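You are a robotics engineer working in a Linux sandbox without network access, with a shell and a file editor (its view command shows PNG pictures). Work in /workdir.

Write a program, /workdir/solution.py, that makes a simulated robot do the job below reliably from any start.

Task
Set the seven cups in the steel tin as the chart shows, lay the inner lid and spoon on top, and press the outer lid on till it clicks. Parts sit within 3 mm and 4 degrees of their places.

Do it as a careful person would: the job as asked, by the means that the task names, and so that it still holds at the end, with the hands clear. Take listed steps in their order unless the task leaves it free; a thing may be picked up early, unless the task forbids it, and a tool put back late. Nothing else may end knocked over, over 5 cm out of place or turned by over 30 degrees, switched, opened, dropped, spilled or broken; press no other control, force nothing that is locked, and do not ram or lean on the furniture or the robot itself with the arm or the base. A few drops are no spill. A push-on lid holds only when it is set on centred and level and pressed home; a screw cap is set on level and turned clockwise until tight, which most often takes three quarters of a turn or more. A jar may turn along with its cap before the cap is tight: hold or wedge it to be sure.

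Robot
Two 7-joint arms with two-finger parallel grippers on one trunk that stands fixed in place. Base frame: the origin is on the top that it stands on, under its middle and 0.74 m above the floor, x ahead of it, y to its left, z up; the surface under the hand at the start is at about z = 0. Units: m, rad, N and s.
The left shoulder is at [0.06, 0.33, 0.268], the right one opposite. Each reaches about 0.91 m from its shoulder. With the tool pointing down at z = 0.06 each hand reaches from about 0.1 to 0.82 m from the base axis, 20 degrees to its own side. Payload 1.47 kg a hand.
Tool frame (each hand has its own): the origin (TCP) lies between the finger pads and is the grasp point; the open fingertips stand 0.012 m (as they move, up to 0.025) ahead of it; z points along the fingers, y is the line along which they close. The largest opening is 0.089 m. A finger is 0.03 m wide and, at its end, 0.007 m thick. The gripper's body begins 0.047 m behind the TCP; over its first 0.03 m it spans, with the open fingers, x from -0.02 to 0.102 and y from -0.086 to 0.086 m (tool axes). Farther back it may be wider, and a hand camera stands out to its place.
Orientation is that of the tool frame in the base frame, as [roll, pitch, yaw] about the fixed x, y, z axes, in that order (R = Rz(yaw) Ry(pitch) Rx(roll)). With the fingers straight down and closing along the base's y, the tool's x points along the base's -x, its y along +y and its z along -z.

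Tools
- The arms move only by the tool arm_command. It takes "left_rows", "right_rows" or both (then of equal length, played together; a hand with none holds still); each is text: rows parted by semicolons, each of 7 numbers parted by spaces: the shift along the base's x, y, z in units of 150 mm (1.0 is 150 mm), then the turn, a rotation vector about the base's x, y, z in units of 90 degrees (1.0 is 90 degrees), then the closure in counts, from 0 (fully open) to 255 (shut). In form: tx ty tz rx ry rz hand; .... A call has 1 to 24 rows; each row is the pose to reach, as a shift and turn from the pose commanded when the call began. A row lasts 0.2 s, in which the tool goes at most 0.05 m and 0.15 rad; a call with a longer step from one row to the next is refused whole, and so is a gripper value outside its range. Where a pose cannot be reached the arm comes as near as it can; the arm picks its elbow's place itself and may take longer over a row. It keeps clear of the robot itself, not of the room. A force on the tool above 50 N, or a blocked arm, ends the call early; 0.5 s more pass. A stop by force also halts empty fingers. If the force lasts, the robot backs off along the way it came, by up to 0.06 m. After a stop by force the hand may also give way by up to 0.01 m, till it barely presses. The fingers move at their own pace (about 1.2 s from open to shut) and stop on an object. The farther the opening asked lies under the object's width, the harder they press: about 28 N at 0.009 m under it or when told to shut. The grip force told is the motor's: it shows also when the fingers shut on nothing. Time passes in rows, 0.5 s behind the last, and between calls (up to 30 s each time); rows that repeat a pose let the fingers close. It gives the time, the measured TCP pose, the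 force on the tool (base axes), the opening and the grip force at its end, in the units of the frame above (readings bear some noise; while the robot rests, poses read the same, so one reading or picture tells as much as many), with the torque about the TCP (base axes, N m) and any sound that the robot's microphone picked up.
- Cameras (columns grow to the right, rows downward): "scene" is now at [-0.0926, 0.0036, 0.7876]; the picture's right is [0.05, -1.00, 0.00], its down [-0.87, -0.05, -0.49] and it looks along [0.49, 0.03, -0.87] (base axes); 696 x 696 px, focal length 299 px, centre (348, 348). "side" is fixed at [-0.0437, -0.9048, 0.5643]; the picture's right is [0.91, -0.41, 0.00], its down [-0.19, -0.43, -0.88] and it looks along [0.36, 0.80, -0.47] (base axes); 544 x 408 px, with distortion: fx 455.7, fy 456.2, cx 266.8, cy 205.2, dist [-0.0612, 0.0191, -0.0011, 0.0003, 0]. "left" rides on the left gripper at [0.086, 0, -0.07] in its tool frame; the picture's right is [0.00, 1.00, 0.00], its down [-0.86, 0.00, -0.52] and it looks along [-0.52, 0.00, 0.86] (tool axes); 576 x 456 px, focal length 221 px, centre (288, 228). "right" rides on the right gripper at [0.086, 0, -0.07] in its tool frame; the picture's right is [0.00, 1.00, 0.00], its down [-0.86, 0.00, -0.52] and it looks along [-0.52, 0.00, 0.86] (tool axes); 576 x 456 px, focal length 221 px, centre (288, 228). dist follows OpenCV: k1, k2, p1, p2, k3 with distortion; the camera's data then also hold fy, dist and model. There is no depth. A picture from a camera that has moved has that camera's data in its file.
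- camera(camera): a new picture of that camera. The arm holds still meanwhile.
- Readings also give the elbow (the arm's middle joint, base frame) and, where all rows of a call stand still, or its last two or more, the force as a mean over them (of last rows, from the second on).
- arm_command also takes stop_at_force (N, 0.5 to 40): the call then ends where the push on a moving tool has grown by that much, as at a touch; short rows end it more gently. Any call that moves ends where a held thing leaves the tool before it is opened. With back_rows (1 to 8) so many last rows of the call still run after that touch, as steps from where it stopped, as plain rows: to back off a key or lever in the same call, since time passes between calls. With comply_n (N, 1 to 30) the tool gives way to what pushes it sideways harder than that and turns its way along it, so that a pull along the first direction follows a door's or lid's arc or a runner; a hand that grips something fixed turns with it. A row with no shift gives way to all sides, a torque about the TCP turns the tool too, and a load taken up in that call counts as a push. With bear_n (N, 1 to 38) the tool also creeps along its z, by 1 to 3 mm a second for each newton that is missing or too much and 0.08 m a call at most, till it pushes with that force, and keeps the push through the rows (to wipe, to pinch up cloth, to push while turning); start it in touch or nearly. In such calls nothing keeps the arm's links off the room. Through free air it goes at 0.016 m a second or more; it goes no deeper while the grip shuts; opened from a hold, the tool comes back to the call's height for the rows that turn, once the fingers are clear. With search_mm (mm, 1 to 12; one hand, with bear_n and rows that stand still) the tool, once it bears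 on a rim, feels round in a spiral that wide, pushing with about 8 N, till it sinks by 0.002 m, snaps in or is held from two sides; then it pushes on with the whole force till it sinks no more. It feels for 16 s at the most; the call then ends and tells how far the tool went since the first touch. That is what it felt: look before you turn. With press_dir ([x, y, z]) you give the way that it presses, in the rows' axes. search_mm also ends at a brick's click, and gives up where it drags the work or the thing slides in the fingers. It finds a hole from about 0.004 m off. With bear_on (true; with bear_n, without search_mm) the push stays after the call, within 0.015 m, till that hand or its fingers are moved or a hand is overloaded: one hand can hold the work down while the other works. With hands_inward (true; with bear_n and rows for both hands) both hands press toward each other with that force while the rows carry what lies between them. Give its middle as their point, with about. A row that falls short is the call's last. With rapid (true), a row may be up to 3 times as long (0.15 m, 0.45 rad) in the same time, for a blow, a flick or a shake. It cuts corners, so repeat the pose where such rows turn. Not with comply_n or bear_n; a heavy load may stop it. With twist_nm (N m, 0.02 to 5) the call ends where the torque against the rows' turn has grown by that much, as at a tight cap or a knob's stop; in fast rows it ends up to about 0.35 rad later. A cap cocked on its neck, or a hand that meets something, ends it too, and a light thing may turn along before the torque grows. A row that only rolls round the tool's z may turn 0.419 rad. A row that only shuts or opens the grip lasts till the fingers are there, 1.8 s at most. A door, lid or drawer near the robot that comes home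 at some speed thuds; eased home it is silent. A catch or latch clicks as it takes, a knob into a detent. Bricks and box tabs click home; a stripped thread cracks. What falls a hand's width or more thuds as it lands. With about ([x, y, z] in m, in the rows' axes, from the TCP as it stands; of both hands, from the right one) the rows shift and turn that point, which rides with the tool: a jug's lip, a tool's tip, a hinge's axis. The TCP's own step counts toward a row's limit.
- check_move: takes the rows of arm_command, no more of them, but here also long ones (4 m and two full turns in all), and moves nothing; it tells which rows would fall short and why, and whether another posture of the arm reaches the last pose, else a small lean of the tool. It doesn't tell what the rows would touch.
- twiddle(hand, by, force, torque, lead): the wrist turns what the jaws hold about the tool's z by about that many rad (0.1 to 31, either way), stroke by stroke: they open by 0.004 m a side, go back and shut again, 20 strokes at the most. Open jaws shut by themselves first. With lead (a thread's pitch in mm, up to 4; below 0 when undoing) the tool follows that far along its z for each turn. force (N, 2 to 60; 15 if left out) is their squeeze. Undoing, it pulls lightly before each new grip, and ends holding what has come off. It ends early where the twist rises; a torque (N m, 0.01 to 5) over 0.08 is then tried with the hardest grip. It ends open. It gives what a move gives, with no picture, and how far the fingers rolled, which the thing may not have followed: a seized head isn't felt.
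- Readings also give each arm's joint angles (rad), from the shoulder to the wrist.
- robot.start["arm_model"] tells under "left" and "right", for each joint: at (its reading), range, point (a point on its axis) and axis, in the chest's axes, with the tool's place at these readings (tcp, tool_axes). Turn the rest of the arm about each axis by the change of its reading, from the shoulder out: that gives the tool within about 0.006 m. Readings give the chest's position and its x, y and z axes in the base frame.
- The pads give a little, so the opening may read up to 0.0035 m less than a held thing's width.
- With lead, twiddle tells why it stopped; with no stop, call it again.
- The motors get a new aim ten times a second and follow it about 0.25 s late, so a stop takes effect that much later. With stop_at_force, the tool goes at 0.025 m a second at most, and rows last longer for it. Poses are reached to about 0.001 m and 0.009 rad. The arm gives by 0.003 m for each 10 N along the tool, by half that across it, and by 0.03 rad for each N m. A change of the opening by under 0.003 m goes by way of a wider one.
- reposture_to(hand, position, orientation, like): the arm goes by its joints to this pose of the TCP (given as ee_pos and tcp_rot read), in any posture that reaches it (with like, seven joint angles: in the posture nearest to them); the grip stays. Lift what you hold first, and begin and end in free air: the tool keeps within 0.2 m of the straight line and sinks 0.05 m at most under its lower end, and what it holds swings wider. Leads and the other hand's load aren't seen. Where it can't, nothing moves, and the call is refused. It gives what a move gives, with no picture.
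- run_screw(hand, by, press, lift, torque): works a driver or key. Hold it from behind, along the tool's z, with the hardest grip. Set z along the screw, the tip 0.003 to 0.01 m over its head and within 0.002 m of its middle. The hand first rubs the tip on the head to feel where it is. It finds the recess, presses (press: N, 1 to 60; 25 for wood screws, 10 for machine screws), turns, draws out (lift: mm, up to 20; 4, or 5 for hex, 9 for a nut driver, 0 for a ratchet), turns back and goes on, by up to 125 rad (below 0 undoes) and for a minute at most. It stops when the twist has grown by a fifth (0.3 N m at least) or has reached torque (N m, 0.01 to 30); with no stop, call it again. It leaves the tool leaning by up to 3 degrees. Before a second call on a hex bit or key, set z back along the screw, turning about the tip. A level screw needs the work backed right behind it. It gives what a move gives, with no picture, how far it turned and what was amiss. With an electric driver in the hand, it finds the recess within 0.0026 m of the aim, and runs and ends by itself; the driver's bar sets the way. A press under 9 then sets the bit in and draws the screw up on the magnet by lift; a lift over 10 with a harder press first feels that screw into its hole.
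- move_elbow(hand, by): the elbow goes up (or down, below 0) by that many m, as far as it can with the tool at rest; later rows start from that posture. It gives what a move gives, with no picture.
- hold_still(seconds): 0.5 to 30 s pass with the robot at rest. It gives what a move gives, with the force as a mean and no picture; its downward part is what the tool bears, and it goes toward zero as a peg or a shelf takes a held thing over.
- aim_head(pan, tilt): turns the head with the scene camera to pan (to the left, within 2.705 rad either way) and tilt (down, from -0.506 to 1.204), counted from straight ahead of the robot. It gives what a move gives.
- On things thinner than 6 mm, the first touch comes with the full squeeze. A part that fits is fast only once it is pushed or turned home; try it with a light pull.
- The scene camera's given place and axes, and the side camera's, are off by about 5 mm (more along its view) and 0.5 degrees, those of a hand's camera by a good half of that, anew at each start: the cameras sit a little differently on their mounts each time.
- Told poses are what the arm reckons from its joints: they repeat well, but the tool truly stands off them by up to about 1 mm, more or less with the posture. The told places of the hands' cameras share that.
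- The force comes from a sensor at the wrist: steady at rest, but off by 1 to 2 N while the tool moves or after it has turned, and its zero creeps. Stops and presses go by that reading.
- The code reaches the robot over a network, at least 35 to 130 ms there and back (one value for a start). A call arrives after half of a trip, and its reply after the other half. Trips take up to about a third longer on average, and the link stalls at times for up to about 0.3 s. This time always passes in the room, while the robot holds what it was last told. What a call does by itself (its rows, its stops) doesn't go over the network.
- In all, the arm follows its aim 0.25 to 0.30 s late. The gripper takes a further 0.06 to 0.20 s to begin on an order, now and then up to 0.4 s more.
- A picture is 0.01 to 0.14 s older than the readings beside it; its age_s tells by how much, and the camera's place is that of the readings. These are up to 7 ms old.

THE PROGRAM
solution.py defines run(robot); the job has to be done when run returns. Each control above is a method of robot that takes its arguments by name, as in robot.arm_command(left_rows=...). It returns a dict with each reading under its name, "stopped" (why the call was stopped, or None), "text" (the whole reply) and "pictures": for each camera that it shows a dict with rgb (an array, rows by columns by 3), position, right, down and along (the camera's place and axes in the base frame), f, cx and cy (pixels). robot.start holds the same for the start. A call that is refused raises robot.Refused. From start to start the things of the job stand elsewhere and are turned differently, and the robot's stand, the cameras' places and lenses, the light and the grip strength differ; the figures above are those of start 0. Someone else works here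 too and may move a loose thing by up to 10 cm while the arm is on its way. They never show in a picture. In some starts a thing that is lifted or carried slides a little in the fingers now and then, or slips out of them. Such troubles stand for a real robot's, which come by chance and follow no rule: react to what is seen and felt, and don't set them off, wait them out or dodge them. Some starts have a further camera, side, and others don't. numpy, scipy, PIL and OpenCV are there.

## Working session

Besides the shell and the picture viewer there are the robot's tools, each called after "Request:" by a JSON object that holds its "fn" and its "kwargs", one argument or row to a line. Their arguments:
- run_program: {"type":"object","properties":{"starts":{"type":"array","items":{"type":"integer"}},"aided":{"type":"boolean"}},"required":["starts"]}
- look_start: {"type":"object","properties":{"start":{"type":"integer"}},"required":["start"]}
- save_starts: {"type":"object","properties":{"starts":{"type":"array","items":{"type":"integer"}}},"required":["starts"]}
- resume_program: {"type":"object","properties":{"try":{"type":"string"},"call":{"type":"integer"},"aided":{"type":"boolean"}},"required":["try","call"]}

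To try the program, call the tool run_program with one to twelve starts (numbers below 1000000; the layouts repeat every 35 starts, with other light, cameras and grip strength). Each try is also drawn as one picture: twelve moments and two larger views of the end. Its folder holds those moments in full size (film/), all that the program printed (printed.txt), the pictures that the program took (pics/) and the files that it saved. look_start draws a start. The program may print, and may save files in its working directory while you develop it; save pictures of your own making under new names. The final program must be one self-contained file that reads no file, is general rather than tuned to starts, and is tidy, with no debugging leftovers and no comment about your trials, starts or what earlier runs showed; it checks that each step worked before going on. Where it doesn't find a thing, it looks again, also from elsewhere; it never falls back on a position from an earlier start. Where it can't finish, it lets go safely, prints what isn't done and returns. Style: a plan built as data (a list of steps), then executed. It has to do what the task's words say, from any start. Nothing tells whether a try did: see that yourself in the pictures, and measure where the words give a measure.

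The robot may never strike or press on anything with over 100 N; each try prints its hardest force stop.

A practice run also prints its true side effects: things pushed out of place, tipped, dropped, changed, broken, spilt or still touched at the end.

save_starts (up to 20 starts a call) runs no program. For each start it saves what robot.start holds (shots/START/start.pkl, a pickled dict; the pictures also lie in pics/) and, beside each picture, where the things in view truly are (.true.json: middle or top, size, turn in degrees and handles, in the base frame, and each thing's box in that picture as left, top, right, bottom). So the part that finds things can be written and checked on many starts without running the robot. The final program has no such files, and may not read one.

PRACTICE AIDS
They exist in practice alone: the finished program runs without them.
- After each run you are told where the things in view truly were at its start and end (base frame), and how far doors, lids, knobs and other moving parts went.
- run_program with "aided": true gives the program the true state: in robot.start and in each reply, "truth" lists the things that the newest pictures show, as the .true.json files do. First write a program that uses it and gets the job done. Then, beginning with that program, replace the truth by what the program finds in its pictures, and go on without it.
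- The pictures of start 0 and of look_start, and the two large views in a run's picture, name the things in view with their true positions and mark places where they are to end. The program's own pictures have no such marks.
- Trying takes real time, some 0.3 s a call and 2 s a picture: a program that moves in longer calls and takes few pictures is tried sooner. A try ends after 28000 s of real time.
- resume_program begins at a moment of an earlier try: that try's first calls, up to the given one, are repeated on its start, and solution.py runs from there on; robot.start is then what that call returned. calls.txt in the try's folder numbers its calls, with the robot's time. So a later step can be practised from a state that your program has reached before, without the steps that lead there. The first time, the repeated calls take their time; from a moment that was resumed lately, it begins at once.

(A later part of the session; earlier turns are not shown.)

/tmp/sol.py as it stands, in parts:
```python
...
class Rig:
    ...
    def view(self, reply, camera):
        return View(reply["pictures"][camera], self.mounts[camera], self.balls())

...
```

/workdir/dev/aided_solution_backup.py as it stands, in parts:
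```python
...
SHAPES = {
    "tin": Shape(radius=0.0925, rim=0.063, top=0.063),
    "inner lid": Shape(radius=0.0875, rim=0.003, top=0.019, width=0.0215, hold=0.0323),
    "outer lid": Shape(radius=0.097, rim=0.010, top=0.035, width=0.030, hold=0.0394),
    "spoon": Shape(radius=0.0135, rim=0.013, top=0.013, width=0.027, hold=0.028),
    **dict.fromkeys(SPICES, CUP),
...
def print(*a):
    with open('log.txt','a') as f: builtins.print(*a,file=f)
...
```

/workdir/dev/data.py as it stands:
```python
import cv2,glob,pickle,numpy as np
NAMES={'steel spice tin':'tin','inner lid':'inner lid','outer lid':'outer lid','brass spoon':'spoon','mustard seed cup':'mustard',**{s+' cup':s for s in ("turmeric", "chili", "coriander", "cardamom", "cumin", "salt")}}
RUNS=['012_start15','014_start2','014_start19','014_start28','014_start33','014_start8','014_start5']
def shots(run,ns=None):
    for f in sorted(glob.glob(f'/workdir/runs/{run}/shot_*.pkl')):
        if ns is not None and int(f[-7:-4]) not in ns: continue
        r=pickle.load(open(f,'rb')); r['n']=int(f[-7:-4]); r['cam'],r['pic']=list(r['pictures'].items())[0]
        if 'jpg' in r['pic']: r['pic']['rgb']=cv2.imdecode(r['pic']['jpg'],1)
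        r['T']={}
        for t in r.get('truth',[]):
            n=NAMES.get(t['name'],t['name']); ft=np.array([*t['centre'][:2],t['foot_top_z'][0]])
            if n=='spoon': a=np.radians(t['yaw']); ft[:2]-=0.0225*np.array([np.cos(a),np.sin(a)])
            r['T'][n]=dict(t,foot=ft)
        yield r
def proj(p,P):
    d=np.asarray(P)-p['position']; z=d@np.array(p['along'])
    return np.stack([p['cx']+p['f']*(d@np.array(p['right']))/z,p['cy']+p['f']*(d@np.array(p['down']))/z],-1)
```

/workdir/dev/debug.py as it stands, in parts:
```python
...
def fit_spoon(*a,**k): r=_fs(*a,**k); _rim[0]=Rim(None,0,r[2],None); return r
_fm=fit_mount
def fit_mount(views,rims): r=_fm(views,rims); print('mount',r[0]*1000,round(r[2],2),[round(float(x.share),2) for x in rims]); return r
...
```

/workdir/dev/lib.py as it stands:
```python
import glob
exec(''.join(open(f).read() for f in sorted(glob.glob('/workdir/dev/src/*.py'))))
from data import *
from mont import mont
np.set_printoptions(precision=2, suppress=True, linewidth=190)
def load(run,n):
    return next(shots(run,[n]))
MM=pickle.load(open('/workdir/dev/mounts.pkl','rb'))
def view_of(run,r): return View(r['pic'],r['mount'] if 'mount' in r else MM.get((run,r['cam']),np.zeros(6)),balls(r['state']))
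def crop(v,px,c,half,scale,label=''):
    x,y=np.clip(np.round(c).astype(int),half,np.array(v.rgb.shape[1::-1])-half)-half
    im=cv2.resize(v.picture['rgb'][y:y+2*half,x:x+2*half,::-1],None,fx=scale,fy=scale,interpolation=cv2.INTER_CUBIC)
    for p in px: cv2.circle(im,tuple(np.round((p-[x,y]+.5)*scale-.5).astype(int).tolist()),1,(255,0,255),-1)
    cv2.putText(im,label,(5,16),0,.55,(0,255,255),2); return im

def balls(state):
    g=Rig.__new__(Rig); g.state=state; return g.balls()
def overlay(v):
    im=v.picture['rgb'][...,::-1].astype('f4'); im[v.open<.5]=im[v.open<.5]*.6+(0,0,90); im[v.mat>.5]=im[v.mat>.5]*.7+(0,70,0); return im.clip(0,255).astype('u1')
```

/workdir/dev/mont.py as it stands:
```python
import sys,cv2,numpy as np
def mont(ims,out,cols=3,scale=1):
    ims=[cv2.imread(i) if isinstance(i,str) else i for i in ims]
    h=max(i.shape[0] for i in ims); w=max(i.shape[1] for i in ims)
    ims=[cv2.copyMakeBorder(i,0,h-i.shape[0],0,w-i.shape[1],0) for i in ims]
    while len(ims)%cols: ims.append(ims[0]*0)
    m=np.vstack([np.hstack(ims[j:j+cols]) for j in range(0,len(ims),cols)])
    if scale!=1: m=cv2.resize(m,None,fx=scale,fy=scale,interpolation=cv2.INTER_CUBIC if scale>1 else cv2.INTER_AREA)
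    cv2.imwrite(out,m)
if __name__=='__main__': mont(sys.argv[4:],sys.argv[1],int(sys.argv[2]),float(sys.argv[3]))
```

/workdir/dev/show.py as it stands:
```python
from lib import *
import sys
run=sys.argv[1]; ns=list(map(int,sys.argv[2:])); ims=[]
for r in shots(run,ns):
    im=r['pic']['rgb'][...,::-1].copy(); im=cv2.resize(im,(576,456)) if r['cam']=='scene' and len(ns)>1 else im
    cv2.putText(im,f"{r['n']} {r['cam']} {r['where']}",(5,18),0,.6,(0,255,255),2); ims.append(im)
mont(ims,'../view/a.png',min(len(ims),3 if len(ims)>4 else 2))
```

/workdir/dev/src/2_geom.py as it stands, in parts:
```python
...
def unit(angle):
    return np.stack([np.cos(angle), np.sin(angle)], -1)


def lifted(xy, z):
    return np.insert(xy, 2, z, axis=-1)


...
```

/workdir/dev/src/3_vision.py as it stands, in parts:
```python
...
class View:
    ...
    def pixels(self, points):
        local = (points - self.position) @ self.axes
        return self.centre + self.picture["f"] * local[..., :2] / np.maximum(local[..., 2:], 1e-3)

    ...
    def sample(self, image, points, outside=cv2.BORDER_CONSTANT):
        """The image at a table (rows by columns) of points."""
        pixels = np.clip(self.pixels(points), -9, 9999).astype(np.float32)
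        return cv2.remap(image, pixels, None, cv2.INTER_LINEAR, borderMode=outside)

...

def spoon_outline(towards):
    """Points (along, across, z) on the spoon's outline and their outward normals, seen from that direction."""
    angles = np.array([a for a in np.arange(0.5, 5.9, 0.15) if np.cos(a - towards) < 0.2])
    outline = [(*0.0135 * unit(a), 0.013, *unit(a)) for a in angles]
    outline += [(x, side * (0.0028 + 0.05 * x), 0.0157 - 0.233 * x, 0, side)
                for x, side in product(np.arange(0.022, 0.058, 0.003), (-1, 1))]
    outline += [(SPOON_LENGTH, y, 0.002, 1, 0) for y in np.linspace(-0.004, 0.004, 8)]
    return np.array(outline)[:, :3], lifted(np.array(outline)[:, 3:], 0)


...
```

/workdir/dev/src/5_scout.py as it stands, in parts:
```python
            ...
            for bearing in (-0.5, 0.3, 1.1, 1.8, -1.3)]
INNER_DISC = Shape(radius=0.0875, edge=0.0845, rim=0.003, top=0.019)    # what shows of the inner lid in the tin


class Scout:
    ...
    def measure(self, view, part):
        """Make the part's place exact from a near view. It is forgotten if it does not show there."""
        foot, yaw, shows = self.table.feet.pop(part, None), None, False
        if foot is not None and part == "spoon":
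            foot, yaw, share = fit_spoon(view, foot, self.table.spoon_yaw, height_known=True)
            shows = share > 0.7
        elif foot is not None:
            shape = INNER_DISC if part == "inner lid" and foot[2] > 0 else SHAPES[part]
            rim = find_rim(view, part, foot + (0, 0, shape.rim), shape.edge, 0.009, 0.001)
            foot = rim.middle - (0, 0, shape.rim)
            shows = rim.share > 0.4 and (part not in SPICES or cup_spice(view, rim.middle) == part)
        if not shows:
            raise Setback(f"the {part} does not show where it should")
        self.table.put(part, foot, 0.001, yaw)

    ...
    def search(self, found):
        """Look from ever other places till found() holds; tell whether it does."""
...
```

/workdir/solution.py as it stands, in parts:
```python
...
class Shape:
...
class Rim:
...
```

View /workdir/view/a.png

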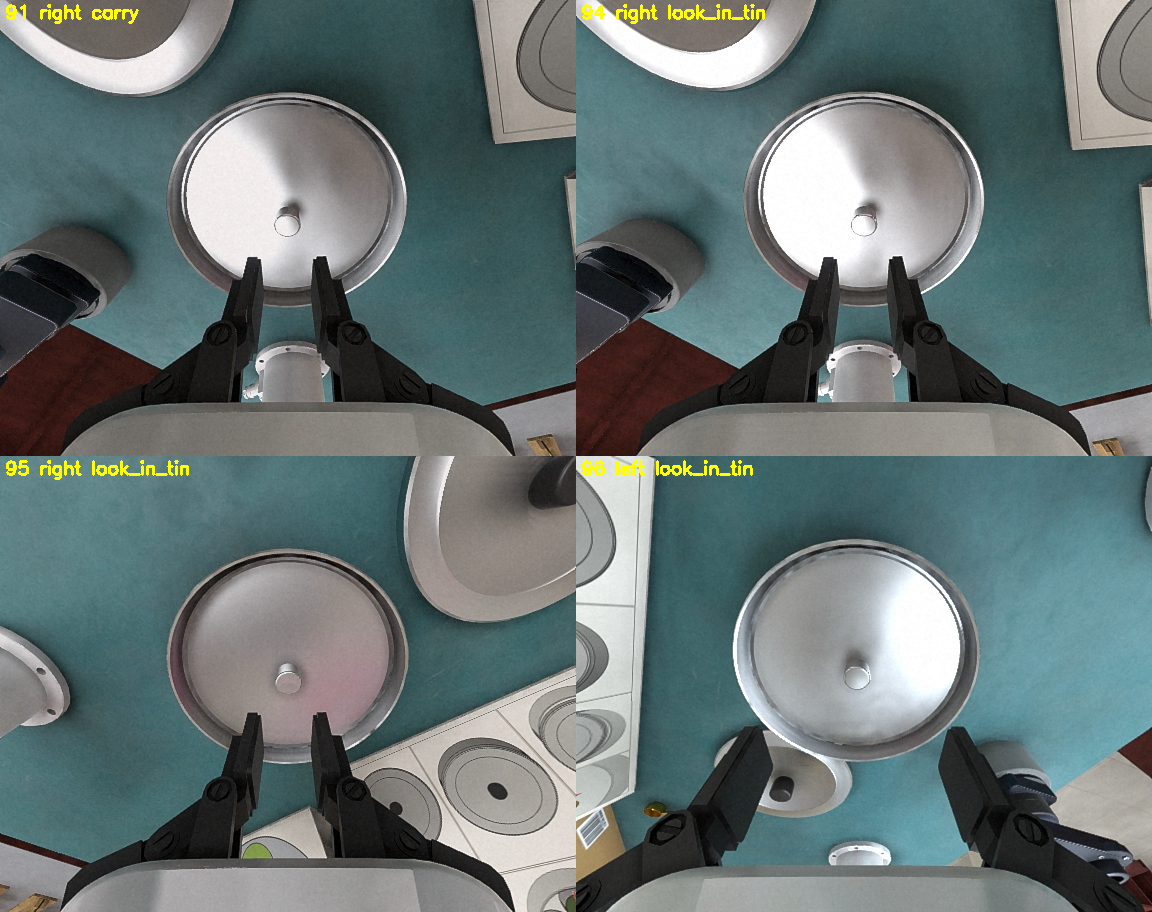

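```bash
cd /workdir/dev; cat > v13.py <<'EOF'
from lib import *
ims=[]
for run in RUNS+['016_start31']:
    k=0
    for r in shots(run,range(40,100)):
        T=r['T']
        if r['cam']!='scene' and 'inner lid' in T and 'inner lid' in r['packed']+['inner lid']*(not r['load']) and .035<T['inner lid']['foot'][2]<.045 and not r['load'] and 'outer lid' not in r['packed']:
            v=view_of(run,r); f=T['inner lid']['foot']
            if np.linalg.norm((v.position-f)[:2])>.12 or k>=3: continue
            k+=1
            px=v.pixels(f+lifted(.0107*unit(np.arange(8)*np.pi/4),.019))
            ims.append(crop(v,px,px.mean(0),30,4,f"{run[9:]} {r['n']}"))
mont(ims,'../view/a.png',6); print(len(ims))
EOF
./py v13.py
```

```text
21
```

View /workdir/view/a.png

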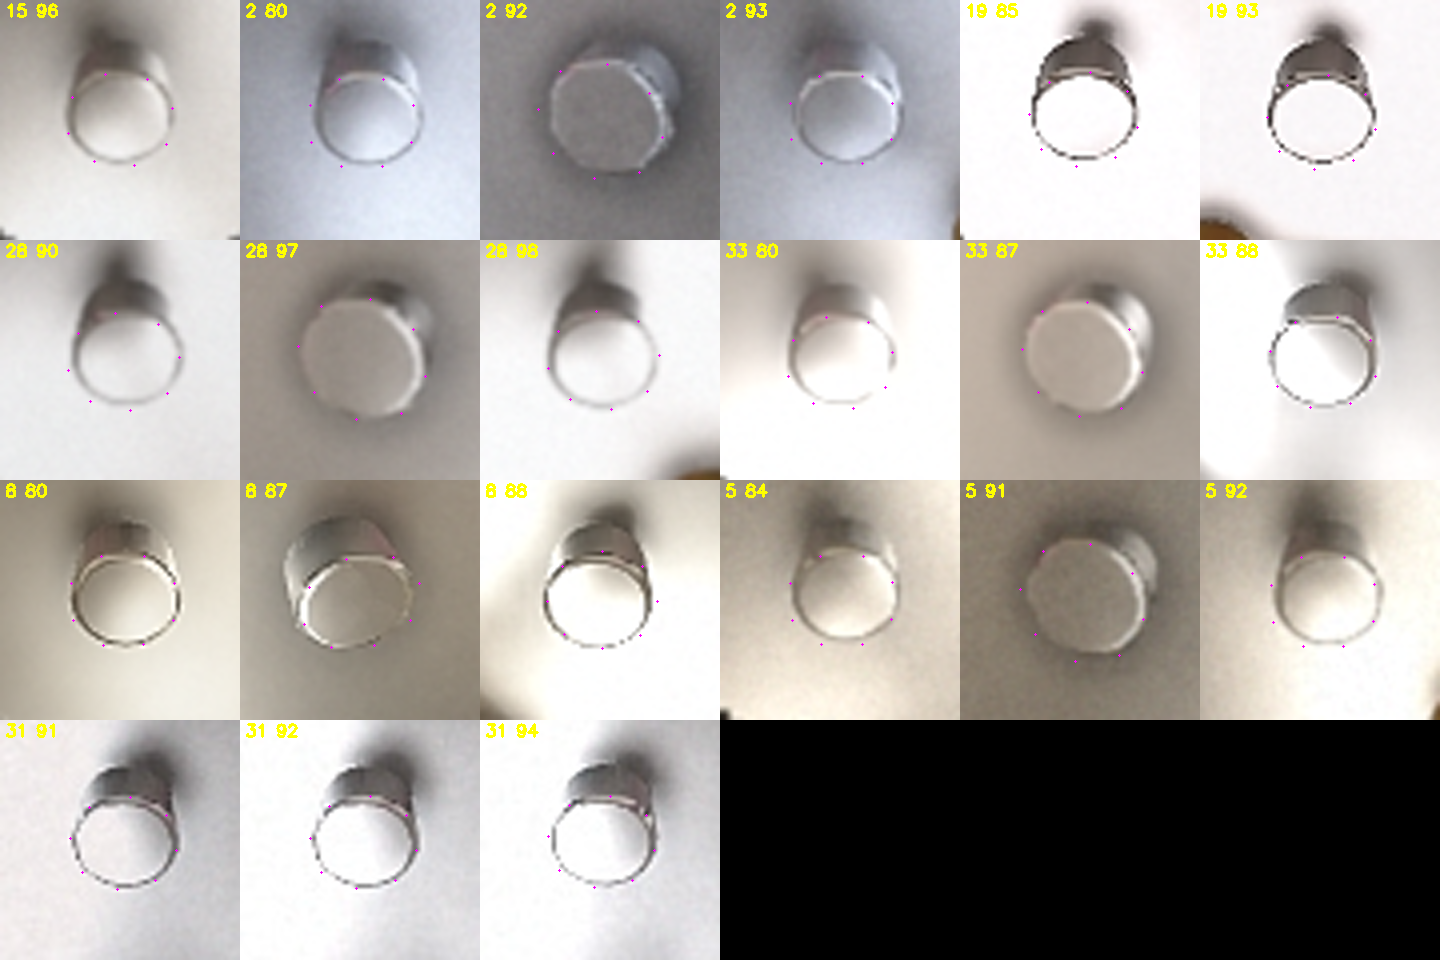

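```bash
cd /workdir/dev; python3 - <<'EOF'
p='src/3_vision.py'; s=open(p).read()
s=s.replace('''def spoon_outline(towards):''','''def find_knob(view, guess):
    """(foot, share of the outline that shows) of the inner lid, by the flat top of its knob."""
    grey = cv2.GaussianBlur(view.rgb.mean(2), (0, 0), 0.6)
    slopes = np.hypot(*np.gradient(grey))
    feet = guess + lifted(np.array(list(product(np.arange(-0.015, 0.015, 0.0005), repeat=2))), 0)
    rays, top = unit(np.arange(32) * np.pi / 16), SHAPES["inner lid"].top
    flat, *outline = (view.sample(slopes, feet[:, None] + lifted(radius * rays, top)) for radius in (0.007, 0.0098, 0.0106))
    votes = np.tanh((np.maximum(*outline) - flat) / 4)
    best = votes.sum(1).argmax()
    return feet[best], (votes[best] > 0.3).mean()


def spoon_outline(towards):''')
open(p,'w').write(s)
EOF
cat > v13.py <<'EOF'
from lib import *
rng=np.random.default_rng(0)
for run in RUNS+['016_start31']:
    out=[];neg=[]
    for r in shots(run,range(40,100)):
        T=r['T']
        if r['cam']=='scene' or r['load'] or 'tin' not in T or 'outer lid' in r['packed']: continue
        v=view_of(run,r); f=T['tin']['foot']+[0,0,.04]
        if np.linalg.norm((v.position-f)[:2])>.12: continue
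        g,sh=find_knob(v,f+[*rng.uniform(-.005,.005,2),0])
        if 'inner lid' in T and .035<T['inner lid']['foot'][2]<.045:
            out.append(f"{np.linalg.norm(g-T['inner lid']['foot'])*1000:.1f}/{sh:.2f}"); neg.append(find_knob(v,f+[.04,0,0])[1])
        else: neg.append(-sh)
    print(run,out,np.round(neg,2))
EOF
./py v13.py
```

```text
012_start15 ['1.9/1.00'] [-0.59 -0.53 -0.5  -0.   -0.   -0.   -0.   -0.   -0.56 -0.53  0.28]
014_start2 ['2.0/1.00', '2.0/1.00', '1.3/1.00'] [-0.62 -0.5  -0.56  0.28  0.16  0.31]
014_start19 ['0.4/1.00', '0.8/1.00'] [-0.62 -0.   -0.   -0.56 -0.69  0.5   0.34]
014_start28 ['1.0/1.00', '0.5/1.00', '0.7/1.00'] [-0.53 -0.44 -0.59  0.31  0.12  0.34]
014_start33 ['0.9/0.97', '1.0/1.00', '0.5/1.00', '17.1/0.88'] [-0.59 -0.69 -0.   -0.   -0.59 -0.19 -0.5  -0.66  0.28  0.22  0.25  0.53]
014_start8 ['1.1/1.00', '1.3/1.00', '2.0/1.00', '13.2/0.72'] [-0.62 -0.5  -0.5  -0.62  0.25  0.28  0.34  0.47]
014_start5 ['1.2/1.00', '1.2/1.00', '1.2/1.00'] [-0.44 -0.   -0.56 -0.   -0.   -0.66 -0.31 -0.53 -0.56 -0.66  0.41  0.19  0.5 ]
016_start31 ['0.5/1.00', '0.7/1.00', '0.5/1.00', '0.4/1.00', '1.4/0.97', '1.0/0.97'] [-0.53 -0.   -0.72 -0.66 -0.62 -0.66  0.41  0.59  0.53  0.53  0.34  0.66]
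```

```bash
cd /workdir/dev; python3 - <<'EOF'
p='src/5_scout.py'; s=open(p).read()
s=s.replace('''INNER_DISC = Shape(radius=0.0875, edge=0.0845, rim=0.003, top=0.019)    # what shows of the inner lid in the tin
''','')
s=s.replace('''        elif foot is not None:
            shape = INNER_DISC if part == "inner lid" and foot[2] > 0 else SHAPES[part]
''','''        elif foot is not None and part == "inner lid" and foot[2] > 0:
            foot, share = find_knob(view, foot)
            shows = share > 0.88
        elif foot is not None:
            shape = SHAPES[part]
''')
open(p,'w').write(s)
s=open('debug.py').read()
s=s.replace("_fm=fit_mount","_fk=find_knob\ndef find_knob(*a): r=_fk(*a); _rim[0]=Rim(None,0,r[1],None); return r\n_fm=fit_mount")
open('debug.py','w').write(s)
EOF
cat src/*.py debug.py > ../solution.py
cat > brief.py <<'EOF'
import sys,re,glob,numpy as np
for d in sys.argv[1:]:
  for run in sorted(glob.glob(f'/workdir/runs/{d}*')):
    print('==',run.split('/')[-1]); res=[]; mins={}; prev=''
    try: L=open(run+'/log.txt').read().split('\n')
    except FileNotFoundError: continue
    for l in L:
        w=l.split()
        if len(w)<3: continue
        k=w[2]
        if k in('measure','held'):
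            m=re.search(r'(measure|held) (.*?) share (\S+)',l); key=m[1][0]+':'+('cup' if m[2] not in('tin','spoon','inner lid','outer lid','salt') else m[2][:5])
            e=re.search(r'err \(?(?:array\()?\[(.*?)\]',l); e=np.array(e[1].replace(',',' ').split(),float) if e else None
            if 'SLID' in l or (e is not None and np.linalg.norm(e[:2])>2.6): print(l[:150])
            elif m[3]!='None' and not (e is None and float(m[3])<.4): mins[key]=min(mins.get(key,9),float(m[3]))
        elif k=='result':
            m=re.search(r'result (.*?) (OK|OFF) \[(.*?)\] true (?:\[(.*?)\])?',l); t=np.linalg.norm(np.array((m[4] or m[3]).split(),float))
            res.append(f"{m[1][:4]}{t:.1f}"); 
            if m[2]=='OFF': print(l)
        elif k=='move': res.append(('>' if 'RELAY' in l else '')+(w[-5] if 'RELAY' not in l else w[-6])[0].upper())
        elif k=='touch': res.append('t'+w[4])
        elif k=='mount':
            if float(re.search(r'\] (\S+) ',l)[1])>.33: print(l)
        elif k=='survey': print(w[0],w[1],'survey',re.sub(r"[{}']",'',l[l.index('] ')+2 if '] ' in l else 0:])[:170])
        elif k=='MOVED' and res and any(r.startswith('>') for r in res[-2:]): pass
        else: print(l[:170])
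    print('  ',' '.join(res)); print('  ',mins)
EOF
python3 brief.py 016
```

```text
== 016_start31
106 #17 survey 0.3 spoon: 6, cumin: 5, coriander: 2, mustard: 3, tin: 0, outer lid: 6, inner lid: 3, turmeric: 1, chili: 2, cardamom: 2, salt: 1 set()
113 #19 MOVED turmeric [ 372. -389.    0.] [ 410. -451.    0.] 0
113 #19 turmeric: the turmeric does not show where it should
486 #78 inner lid: the inner lid needs another grip where it stands
564 #91 inner lid: the inner lid does not show where it should
793 #141 Not done: inner lid, spoon, outer lid
793 #141 real 941
   R R t0.3 turm0.0 R t-0.4 chil0.6 R t0.1 cumi0.7 >R t6.9 R t0.2 must0.9 >R t7.6 R t8.9 salt0.7 >R t7.3 R t7.8 card0.6 >R t6.7 R t8.5 cori0.7 >R >R t7.1 R t-0.1
   {'m:cup': 0.62, 'h:cup': 1.14, 'm:tin': 0.74, 'm:salt': 0.51, 'h:salt': 1.13, 'm:inner': 1.0, 'h:inner': 0.97}
```

Request:
{"fn": "run_program", "kwargs": {
  "starts": [66,43,47,54],
  "aided": true
}}

```text
start 66: the program ran to its end; ended at 686 s after 543 calls; force stops 0; side effects: none; picture: runs/017_start66/film.png
truly, at the start (base frame, m): steel spice tin middle [0.241, -0.085, 0.032], turned -91.0 degrees; turmeric cup middle [0.372, -0.389, 0.018], turned 71.0 degrees; chili cup middle [0.373, -0.568, 0.018], turned -151.0 degrees; coriander cup middle [0.066, -0.182, 0.018], turned -159.0 degrees; mustard seed cup middle [0.233, -0.253, 0.018], turned 0.0 degrees; cardamom cup middle [0.268, -0.371, 0.018], turned -97.0 degrees; cumin cup middle [0.33, -0.239, 0.018], turned -118.0 degrees; salt cup middle [0.177, -0.464, 0.018], turned -12.0 degrees; inner lid middle [0.257, 0.37, 0.01], turned 95.0 degrees; brass spoon middle [0.411, 0.295, 0.007], turned -175.0 degrees; outer lid middle [0.259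, 0.135, 0.018], turned -88.0 degrees; leaflet middle [0.536, 0.043, 0.133], turned -96.0 degrees; spice chart middle [0.56, -0.371, 0.133], turned -91.0 degrees
truly, at the end (base frame, m): steel spice tin middle [0.241, -0.085, 0.032], turned -91.0 degrees; turmeric cup middle [0.241, -0.085, 0.022], turned 132.0 degrees; chili cup middle [0.301, -0.084, 0.022], turned -115.0 degrees; coriander cup middle [0.27, -0.137, 0.022], turned -100.0 degrees; mustard seed cup middle [0.212, -0.136, 0.022], turned 15.0 degrees; cardamom cup middle [0.181, -0.085, 0.022], turned -75.0 degrees; cumin cup middle [0.211, -0.032, 0.022], turned 9.0 degrees; salt cup middle [0.271, -0.033, 0.022], turned 107.0 degrees; inner lid middle [0.242, -0.086, 0.05], turned 87.0 degrees; brass spoon middle [0.193, -0.086, 0.05], turned -90.0 degrees; outer lid middle [0.241, -0.085, 0.071], turned -111.0 degrees

start 43: the program ran to its end; ended at 515 s after 368 calls; force stops 0; side effects: none; picture: runs/017_start43/film.png
truly, at the start (base frame, m): steel spice tin middle [0.278, -0.133, 0.032], turned -87.0 degrees; turmeric cup middle [0.303, -0.517, 0.018], turned 80.0 degrees; chili cup middle [0.18, -0.423, 0.018], turned -162.0 degrees; coriander cup middle [0.49, -0.31, 0.018], turned -162.0 degrees; mustard seed cup middle [0.427, -0.489, 0.018], turned -97.0 degrees; cardamom cup middle [0.077, -0.213, 0.018], turned -58.0 degrees; cumin cup middle [0.358, -0.401, 0.018], turned -145.0 degrees; salt cup middle [0.27, -0.305, 0.018], turned -45.0 degrees; inner lid middle [0.364, 0.318, 0.01], turned 89.0 degrees; brass spoon middle [0.413, -0.107, 0.007], turned -75.0 degrees; outer lid middle [0.27, 0.1, 0.018], turned 5.0 degrees; leaflet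 middle [0.581, -0.019, 0.133], turned -86.0 degrees; spice chart middle [0.586, -0.513, 0.133], turned -87.0 degrees
truly, at the end (base frame, m): steel spice tin middle [0.278, -0.133, 0.032], turned -87.0 degrees; turmeric cup middle [0.277, -0.134, 0.022], turned 162.0 degrees; chili cup middle [0.336, -0.134, 0.022], turned -125.0 degrees; coriander cup middle [0.573, -0.274, 0.018], turned -157.0 degrees; mustard seed cup middle [0.248, -0.184, 0.022], turned -4.0 degrees; cardamom cup middle [0.219, -0.133, 0.022], turned -117.0 degrees; cumin cup middle [0.248, -0.081, 0.022], turned -14.0 degrees; salt cup middle [0.308, -0.084, 0.022], turned -130.0 degrees; inner lid middle [0.364, 0.318, 0.01], turned 89.0 degrees; brass spoon middle [0.413, -0.107, 0.007], turned -75.0 degrees; outer lid middle [0.27, 0.1, 0.018], turned 5.0 degrees

start 47: the program ran to its end; ended at 531 s after 424 calls; force stops 0; side effects: none; picture: runs/017_start47/film.png
truly, at the start (base frame, m): steel spice tin middle [0.287, 0.089, 0.032], turned -87.0 degrees; turmeric cup middle [0.424, -0.327, 0.018], turned 162.0 degrees; chili cup middle [0.439, -0.022, 0.018], turned -96.0 degrees; coriander cup middle [0.153, -0.071, 0.018], turned -77.0 degrees; mustard seed cup middle [0.262, -0.089, 0.018], turned 14.0 degrees; cardamom cup middle [0.103, -0.189, 0.018], turned -119.0 degrees; cumin cup middle [0.41, -0.178, 0.018], turned 87.0 degrees; salt cup middle [0.306, -0.191, 0.018], turned 95.0 degrees; inner lid middle [0.34, 0.545, 0.01], turned 53.0 degrees; brass spoon middle [0.385, 0.272, 0.007], turned -98.0 degrees; outer lid middle [0.252, 0.298, 0.018], turned -180.0 degrees; spice chart middle [0.611, -0.221, 0.133], turned -90.0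 degrees; leaflet middle [0.596, 0.209, 0.133], turned -89.0 degrees
truly, at the end (base frame, m): steel spice tin middle [0.288, 0.091, 0.032], turned -87.0 degrees; turmeric cup middle [0.288, 0.09, 0.022], turned -137.0 degrees; chili cup middle [0.347, 0.091, 0.022], turned 173.0 degrees; coriander cup middle [0.318, 0.039, 0.022], turned -24.0 degrees; mustard seed cup middle [0.26, 0.039, 0.022], turned 22.0 degrees; cardamom cup middle [0.228, 0.09, 0.022], turned 130.0 degrees; cumin cup middle [0.257, 0.143, 0.022], turned -175.0 degrees; salt cup middle [0.319, 0.142, 0.022], turned 123.0 degrees; inner lid middle [0.289, 0.09, 0.05], turned -29.0 degrees; brass spoon middle [0.24, 0.091, 0.05], turned -90.0 degrees; outer lid middle [0.288, 0.091, 0.071], turned -158.0 degrees

start 54: the program ran to its end; ended at 360 s after 295 calls; force stops 0; side effects: none; picture: runs/017_start54/film.png
truly, at the start (base frame, m): steel spice tin middle [0.333, 0.121, 0.032], turned -136.0 degrees; turmeric cup middle [0.154, -0.114, 0.018], turned -40.0 degrees; chili cup middle [0.02, 0.183, 0.018], turned 44.0 degrees; coriander cup middle [0.286, -0.054, 0.018], turned -137.0 degrees; mustard seed cup middle [0.149, 0.031, 0.018], turned 117.0 degrees; cardamom cup middle [-0.029, -0.226, 0.018], turned 157.0 degrees; cumin cup middle [0.104, -0.21, 0.018], turned -62.0 degrees; salt cup middle [0.017, -0.117, 0.018], turned -6.0 degrees; inner lid middle [0.75, 0.403, 0.01], turned 46.0 degrees; brass spoon middle [0.563, 0.149, 0.007], turned 57.0 degrees; outer lid middle [0.472, 0.341, 0.018], turned -102.0 degrees; leaflet middle [0.611, -0.034, 0.133], turned -133.0 degrees; spice chart middle [0.309, -0.346, 0.133], turned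 -134.0 degrees
truly, at the end (base frame, m): steel spice tin middle [0.333, 0.121, 0.032], turned -136.0 degrees; turmeric cup middle [0.154, -0.114, 0.018], turned -40.0 degrees; chili cup middle [0.02, 0.183, 0.018], turned 44.0 degrees; coriander cup middle [0.286, -0.054, 0.018], turned -137.0 degrees; mustard seed cup middle [0.149, 0.031, 0.018], turned 117.0 degrees; cardamom cup middle [-0.029, -0.226, 0.018], turned 157.0 degrees; cumin cup middle [0.104, -0.21, 0.018], turned -62.0 degrees; salt cup middle [0.017, -0.117, 0.018], turned -6.0 degrees; inner lid middle [0.75, 0.403, 0.01], turned 46.0 degrees; brass spoon middle [0.563, 0.149, 0.007], turned 57.0 degrees; outer lid middle [0.472, 0.341, 0.018], turned -102.0 degrees; spice chart middle [0.309, -0.346, 0.133], turned -134.0 degrees
```

```bash
cd /workdir/dev; python3 brief.py 017
```

```text
== 017_start43
106 #15 survey -0.5 spoon: 4, cardamom: 6, inner lid: 4, coriander: 2, salt: 3, cumin: 2, outer lid: 3, tin: 1, mustard: 17, turmeric: 2, chili: 6 set()
135 #19   held turmeric share 1.33 change [ 1.3 -0.4  9.1] SLID err (array([0.1, 1.2, 1.4]), 0)
201 #27 chili: stopped in row 5 (right hand): the held thing left the tool; the commanded pose is now the measured one
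367 #51   held salt share 1.07 change [-1.6  0.6  0.4]  err (array([ 1. ,  2.6, -0.3]), 1)
453 #60   held cardamom share 1.33 change [ 0.1 -0.1 -3.4] SLID err (array([-1. ,  0.2, -0.6]), 0)
477 #64 MOVED coriander [ 490. -310.    0.] [ 573. -274.    0.] 0
477 #64 coriander: the coriander does not show where it should
482 #66 coriander: no hand can take the coriander to its place
487 #68 coriander: no hand can take the coriander to its place
492 #70 coriander: no hand can take the coriander to its place
497 #72 coriander: no hand can take the coriander to its place
501 #74 coriander: no hand can take the coriander to its place
506 #76 coriander: no hand can take the coriander to its place
515 #76 Not done: coriander, inner lid, spoon, outer lid
515 #76 real 332
   R t0.8 turm1.4 >R t7.0 R R t0.2 chil1.6 R t0.1 cumi0.7 R t-0.1 must1.1 L t8.1 salt2.3 >R t7.2 R t11.8 card0.7 R
   {'m:cup': 0.62, 'h:cup': 1.28, 'm:tin': 0.68, 'm:salt': 0.83, 'h:salt': 0.98}
== 017_start47
94 #15 survey 0.1 spoon: 7, cardamom: 7, cumin: 9, mustard: 5, inner lid: 4, salt: 10, coriander: 3, tin: 2, outer lid: 4, chili: 4, turmeric: 8 set()
193 #31   held cumin share 1.49 change [-1.8  0.5  0.8] SLID err (array([ 1.5, -1.7, -0.6]), 0)
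279 #45 salt: the salt does not show where it should
285 #48   measure salt share 0.46 err [ 3.5  2.  -0. ]
531 #83 real 353
   R t0.7 turm1.0 R t-0.0 chil0.5 R t-0.4 cumi0.5 R t0.2 must1.6 R t8.3 salt1.5 salt1.5 >R t7.6 R t8.3 card1.0 R t8.0 cori0.5 L t-0.2 inne1.0 L t0.7 spoo1.5 R t3.6 oute0.0
   {'m:cup': 0.65, 'h:cup': 1.17, 'm:tin': 0.62, 'm:salt': 0.77, 'h:salt': 1.13, 'm:inner': 0.99, 'h:inner': 0.96, 'm:spoon': 1.0, 'h:spoon': 1.0, 'm:outer': 0.69, 'h:outer': 0.71}
== 017_start54
80 #15 survey -44.3 spoon: 3, cumin: 1, salt: 4, cardamom: 1, tin: 1, coriander: 2, outer lid: 6, inner lid: 29, chili: 11, turmeric: 9, mustard: 6 set()
86 #16 turmeric: the turmeric does not show where it should
133 #25 turmeric: the turmeric does not show where it should
177 #34 turmeric: the turmeric does not show where it should
222 #43 turmeric: the turmeric does not show where it should
266 #52 turmeric: the turmeric does not show where it should
311 #61 turmeric: the turmeric does not show where it should
355 #70 turmeric: the turmeric does not show where it should
360 #70 Not done: turmeric, chili, cumin, mustard, salt, cardamom, coriander, inner lid, spoon, outer lid
360 #70 real 244
   R R R R R R R
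   {'m:cup': 0.97}
== 017_start66
110 #17 survey 0.0 mustard: 2, coriander: 2, cumin: 1, inner lid: 16, tin: 1, turmeric: 1, outer lid: 8, cardamom: 3, chili: 2, spoon: 2, salt: 3 set()
686 #99 real 443
   R t-0.0 turm0.0 R t-0.2 chil0.5 R t-0.1 cumi0.6 >R t6.8 R t-0.2 must0.5 >R t7.1 R t8.1 salt0.6 >R t8.1 R t7.9 card0.5 >R t8.1 R t8.4 cori0.6 >R t6.6 R t0.3 inne1.4 >L t7.5 L t-1.0 spoo1.8 L t1.7 oute0.0
   {'m:cup': 0.56, 'h:cup': 1.16, 'm:tin': 0.56, 'm:salt': 0.41, 'h:salt': 1.01, 'm:inner': 0.98, 'h:inner': 0.97, 'm:spoon': 1.0, 'h:spoon': 0.98, 'm:outer': 0.62, 'h:outer': 0.77}
```

```bash
cd /workdir/dev; ./py show.py 017_start43 0 63 64 65 66; cp ../view/a.png ../view/b.png; ./py show.py 017_start54 2 16 ; grep -n "turmeric" ../runs/017_start54/log.txt | head -5; grep -n "salt" ../runs/017_start47/log.txt
```

```text
5:80 #15 survey ['turmeric', 'chili', 'salt', 'cumin', 'cardamom', 'mustard', 'coriander'] -44.3 {'spoon': 3, 'cumin': 1, 'salt': 4, 'cardamom': 1, 'tin': 1, 'coriander': 2, 'outer lid': 6, 'inner lid': 29, 'chili': 11, 'turmeric': 9, 'mustard': 6} set()
6:80 #15 move turmeric right cost 0.8 lean 0.0 
7:86 #16   measure turmeric share 0.97 err None
8:86 #16 turmeric: the turmeric does not show where it should
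9:94 #19   measure turmeric share 0.09 err None
5:94 #15 survey ['turmeric', 'chili', 'salt', 'cumin', 'cardamom', 'mustard', 'coriander'] 0.1 {'spoon': 7, 'cardamom': 7, 'cumin': 9, 'mustard': 5, 'inner lid': 4, 'salt': 10, 'coriander': 3, 'tin': 2, 'outer lid': 4, 'chili': 4, 'turmeric': 8} set()
54:243 #39 move salt right cost 2.5 lean 0.0 
55:247 #40   measure salt share 0.93 err [ 0.6 -0.5  0. ]
56:251 #41   measure salt share 0.77 err [ 0.4 -0.7  0. ]
57:257 #42   held salt share 1.13 change [-0.4 -0.   0. ]  err (array([ 0.1, -0.9,  0. ]), 0)
58:264 #43   held salt share 1.19 change [-0.3  0.3  0. ]  err (array([ 0.2, -0.9,  0.6]), 0)
60:270 #44   held salt share 1.19 change [0.2 0.  0. ]  err (array([ 0.2, -0.8,  0.1]), 1)
64:279 #45   measure salt share 0.39 err None
65:279 #45 salt: the salt does not show where it should
66:285 #48   measure salt share 0.46 err [ 3.5  2.  -0. ]
67:285 #48 result salt OK [3.4 2.4] true [1.4 0.4]
68:285 #48 result salt OK [3.4 2.4] true [1.4 0.4]
```

View /workdir/view/b.png

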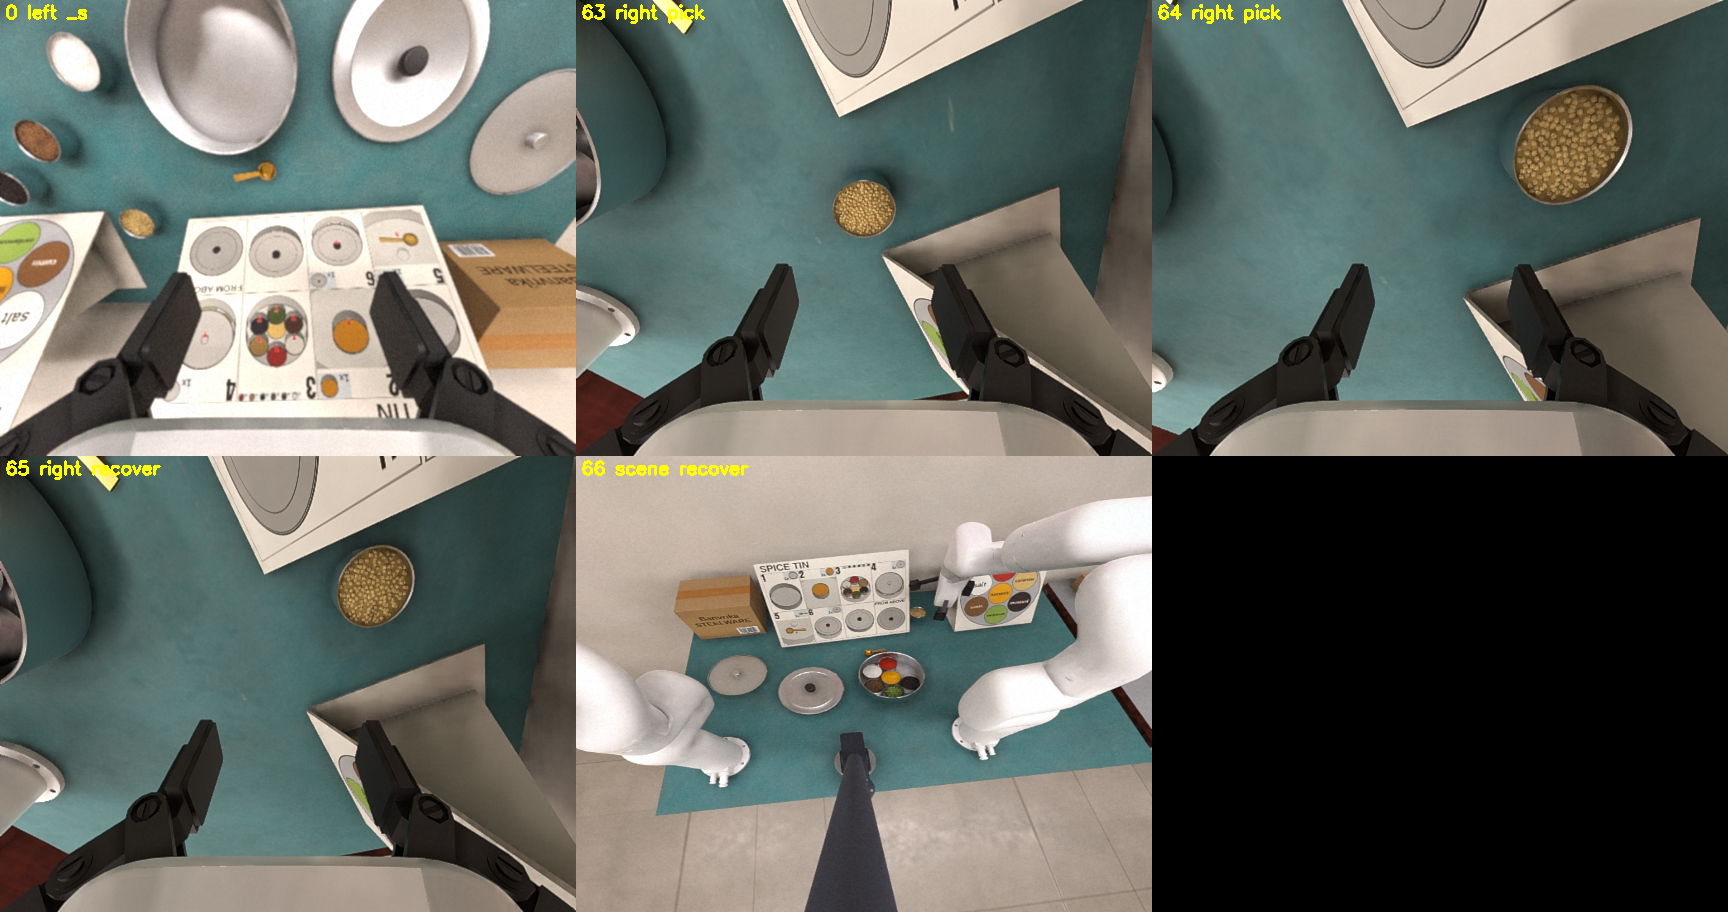

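View /workdir/view/a.png

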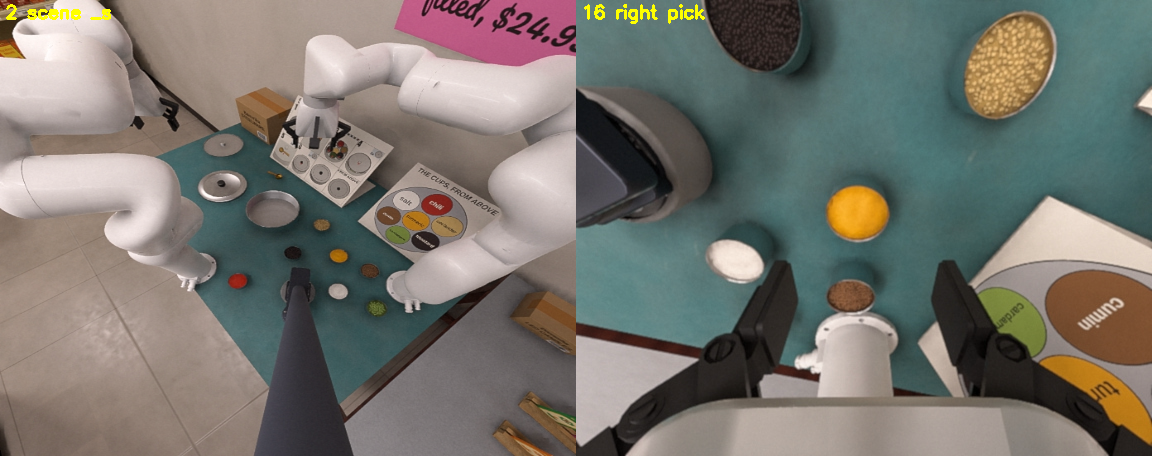

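Request:
{"fn": "save_starts", "kwargs": {
  "starts": [100,101,102,103,104,105,106,107,108,109,110,111,112,113,114,115,116,117,118,119]
}}

```text
shots/100: start.pkl, pics/000_scene.true.json, pics/000_right.true.json, pics/000_left.true.json, pics/000_side.true.json
shots/101: start.pkl, pics/000_scene.true.json, pics/000_right.true.json, pics/000_left.true.json, pics/000_side.true.json
shots/102: start.pkl, pics/000_scene.true.json, pics/000_right.true.json, pics/000_left.true.json, pics/000_side.true.json
shots/103: start.pkl, pics/000_scene.true.json, pics/000_right.true.json, pics/000_left.true.json, pics/000_side.true.json
shots/104: start.pkl, pics/000_scene.true.json, pics/000_right.true.json, pics/000_left.true.json, pics/000_side.true.json
shots/105: start.pkl, pics/000_scene.true.json, pics/000_right.true.json, pics/000_left.true.json, pics/000_side.true.json
shots/106: start.pkl, pics/000_scene.true.json, pics/000_right.true.json, pics/000_left.true.json, pics/000_side.true.json
shots/107: start.pkl, pics/000_scene.true.json, pics/000_right.true.json, pics/000_left.true.json, pics/000_side.true.json
shots/108: start.pkl, pics/000_scene.true.json, pics/000_right.true.json, pics/000_left.true.json, pics/000_side.true.json
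shots/109: start.pkl, pics/000_scene.true.json, pics/000_right.true.json, pics/000_left.true.json, pics/000_side.true.json
shots/110: start.pkl, pics/000_scene.true.json, pics/000_right.true.json, pics/000_left.true.json, pics/000_side.true.json
shots/111: start.pkl, pics/000_scene.true.json, pics/000_right.true.json, pics/000_left.true.json, pics/000_side.true.json
shots/112: start.pkl, pics/000_scene.true.json, pics/000_right.true.json, pics/000_left.true.json, pics/000_side.true.json
shots/113: start.pkl, pics/000_scene.true.json, pics/000_right.true.json, pics/000_left.true.json, pics/000_side.true.json
shots/114: start.pkl, pics/000_scene.true.json, pics/000_right.true.json, pics/000_left.true.json, pics/000_side.true.json
shots/115: start.pkl, pics/000_scene.true.json, pics/000_right.true.json, pics/000_left.true.json, pics/000_side.true.json
shots/116: start.pkl, pics/000_scene.true.json, pics/000_right.true.json, pics/000_left.true.json, pics/000_side.true.json
shots/117: start.pkl, pics/000_scene.true.json, pics/000_right.true.json, pics/000_left.true.json, pics/000_side.true.json
shots/118: start.pkl, pics/000_scene.true.json, pics/000_right.true.json, pics/000_left.true.json, pics/000_side.true.json
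shots/119: start.pkl, pics/000_scene.true.json, pics/000_right.true.json, pics/000_left.true.json, pics/000_side.true.json
```

Request:
{"fn": "save_starts", "kwargs": {
  "starts": [120,121,122,123,124,125,126,127,128,129,130,131,132,133,134,135,136,137,138,139]
}}

```text
shots/120: start.pkl, pics/000_scene.true.json, pics/000_right.true.json, pics/000_left.true.json, pics/000_side.true.json
shots/121: start.pkl, pics/000_scene.true.json, pics/000_right.true.json, pics/000_left.true.json, pics/000_side.true.json
shots/122: start.pkl, pics/000_scene.true.json, pics/000_right.true.json, pics/000_left.true.json, pics/000_side.true.json
shots/123: start.pkl, pics/000_scene.true.json, pics/000_right.true.json, pics/000_left.true.json, pics/000_side.true.json
shots/124: start.pkl, pics/000_scene.true.json, pics/000_right.true.json, pics/000_left.true.json, pics/000_side.true.json
shots/125: start.pkl, pics/000_scene.true.json, pics/000_right.true.json, pics/000_left.true.json, pics/000_side.true.json
shots/126: start.pkl, pics/000_scene.true.json, pics/000_right.true.json, pics/000_left.true.json, pics/000_side.true.json
shots/127: start.pkl, pics/000_scene.true.json, pics/000_right.true.json, pics/000_left.true.json, pics/000_side.true.json
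shots/128: start.pkl, pics/000_scene.true.json, pics/000_right.true.json, pics/000_left.true.json, pics/000_side.true.json
shots/129: start.pkl, pics/000_scene.true.json, pics/000_right.true.json, pics/000_left.true.json, pics/000_side.true.json
shots/130: start.pkl, pics/000_scene.true.json, pics/000_right.true.json, pics/000_left.true.json, pics/000_side.true.json
shots/131: start.pkl, pics/000_scene.true.json, pics/000_right.true.json, pics/000_left.true.json, pics/000_side.true.json
shots/132: start.pkl, pics/000_scene.true.json, pics/000_right.true.json, pics/000_left.true.json, pics/000_side.true.json
shots/133: start.pkl, pics/000_scene.true.json, pics/000_right.true.json, pics/000_left.true.json, pics/000_side.true.json
shots/134: start.pkl, pics/000_scene.true.json, pics/000_right.true.json, pics/000_left.true.json, pics/000_side.true.json
shots/135: start.pkl, pics/000_scene.true.json, pics/000_right.true.json, pics/000_left.true.json, pics/000_side.true.json
shots/136: start.pkl, pics/000_scene.true.json, pics/000_right.true.json, pics/000_left.true.json, pics/000_side.true.json
shots/137: start.pkl, pics/000_scene.true.json, pics/000_right.true.json, pics/000_left.true.json, pics/000_side.true.json
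shots/138: start.pkl, pics/000_scene.true.json, pics/000_right.true.json, pics/000_left.true.json, pics/000_side.true.json
shots/139: start.pkl, pics/000_scene.true.json, pics/000_right.true.json, pics/000_left.true.json, pics/000_side.true.json
```

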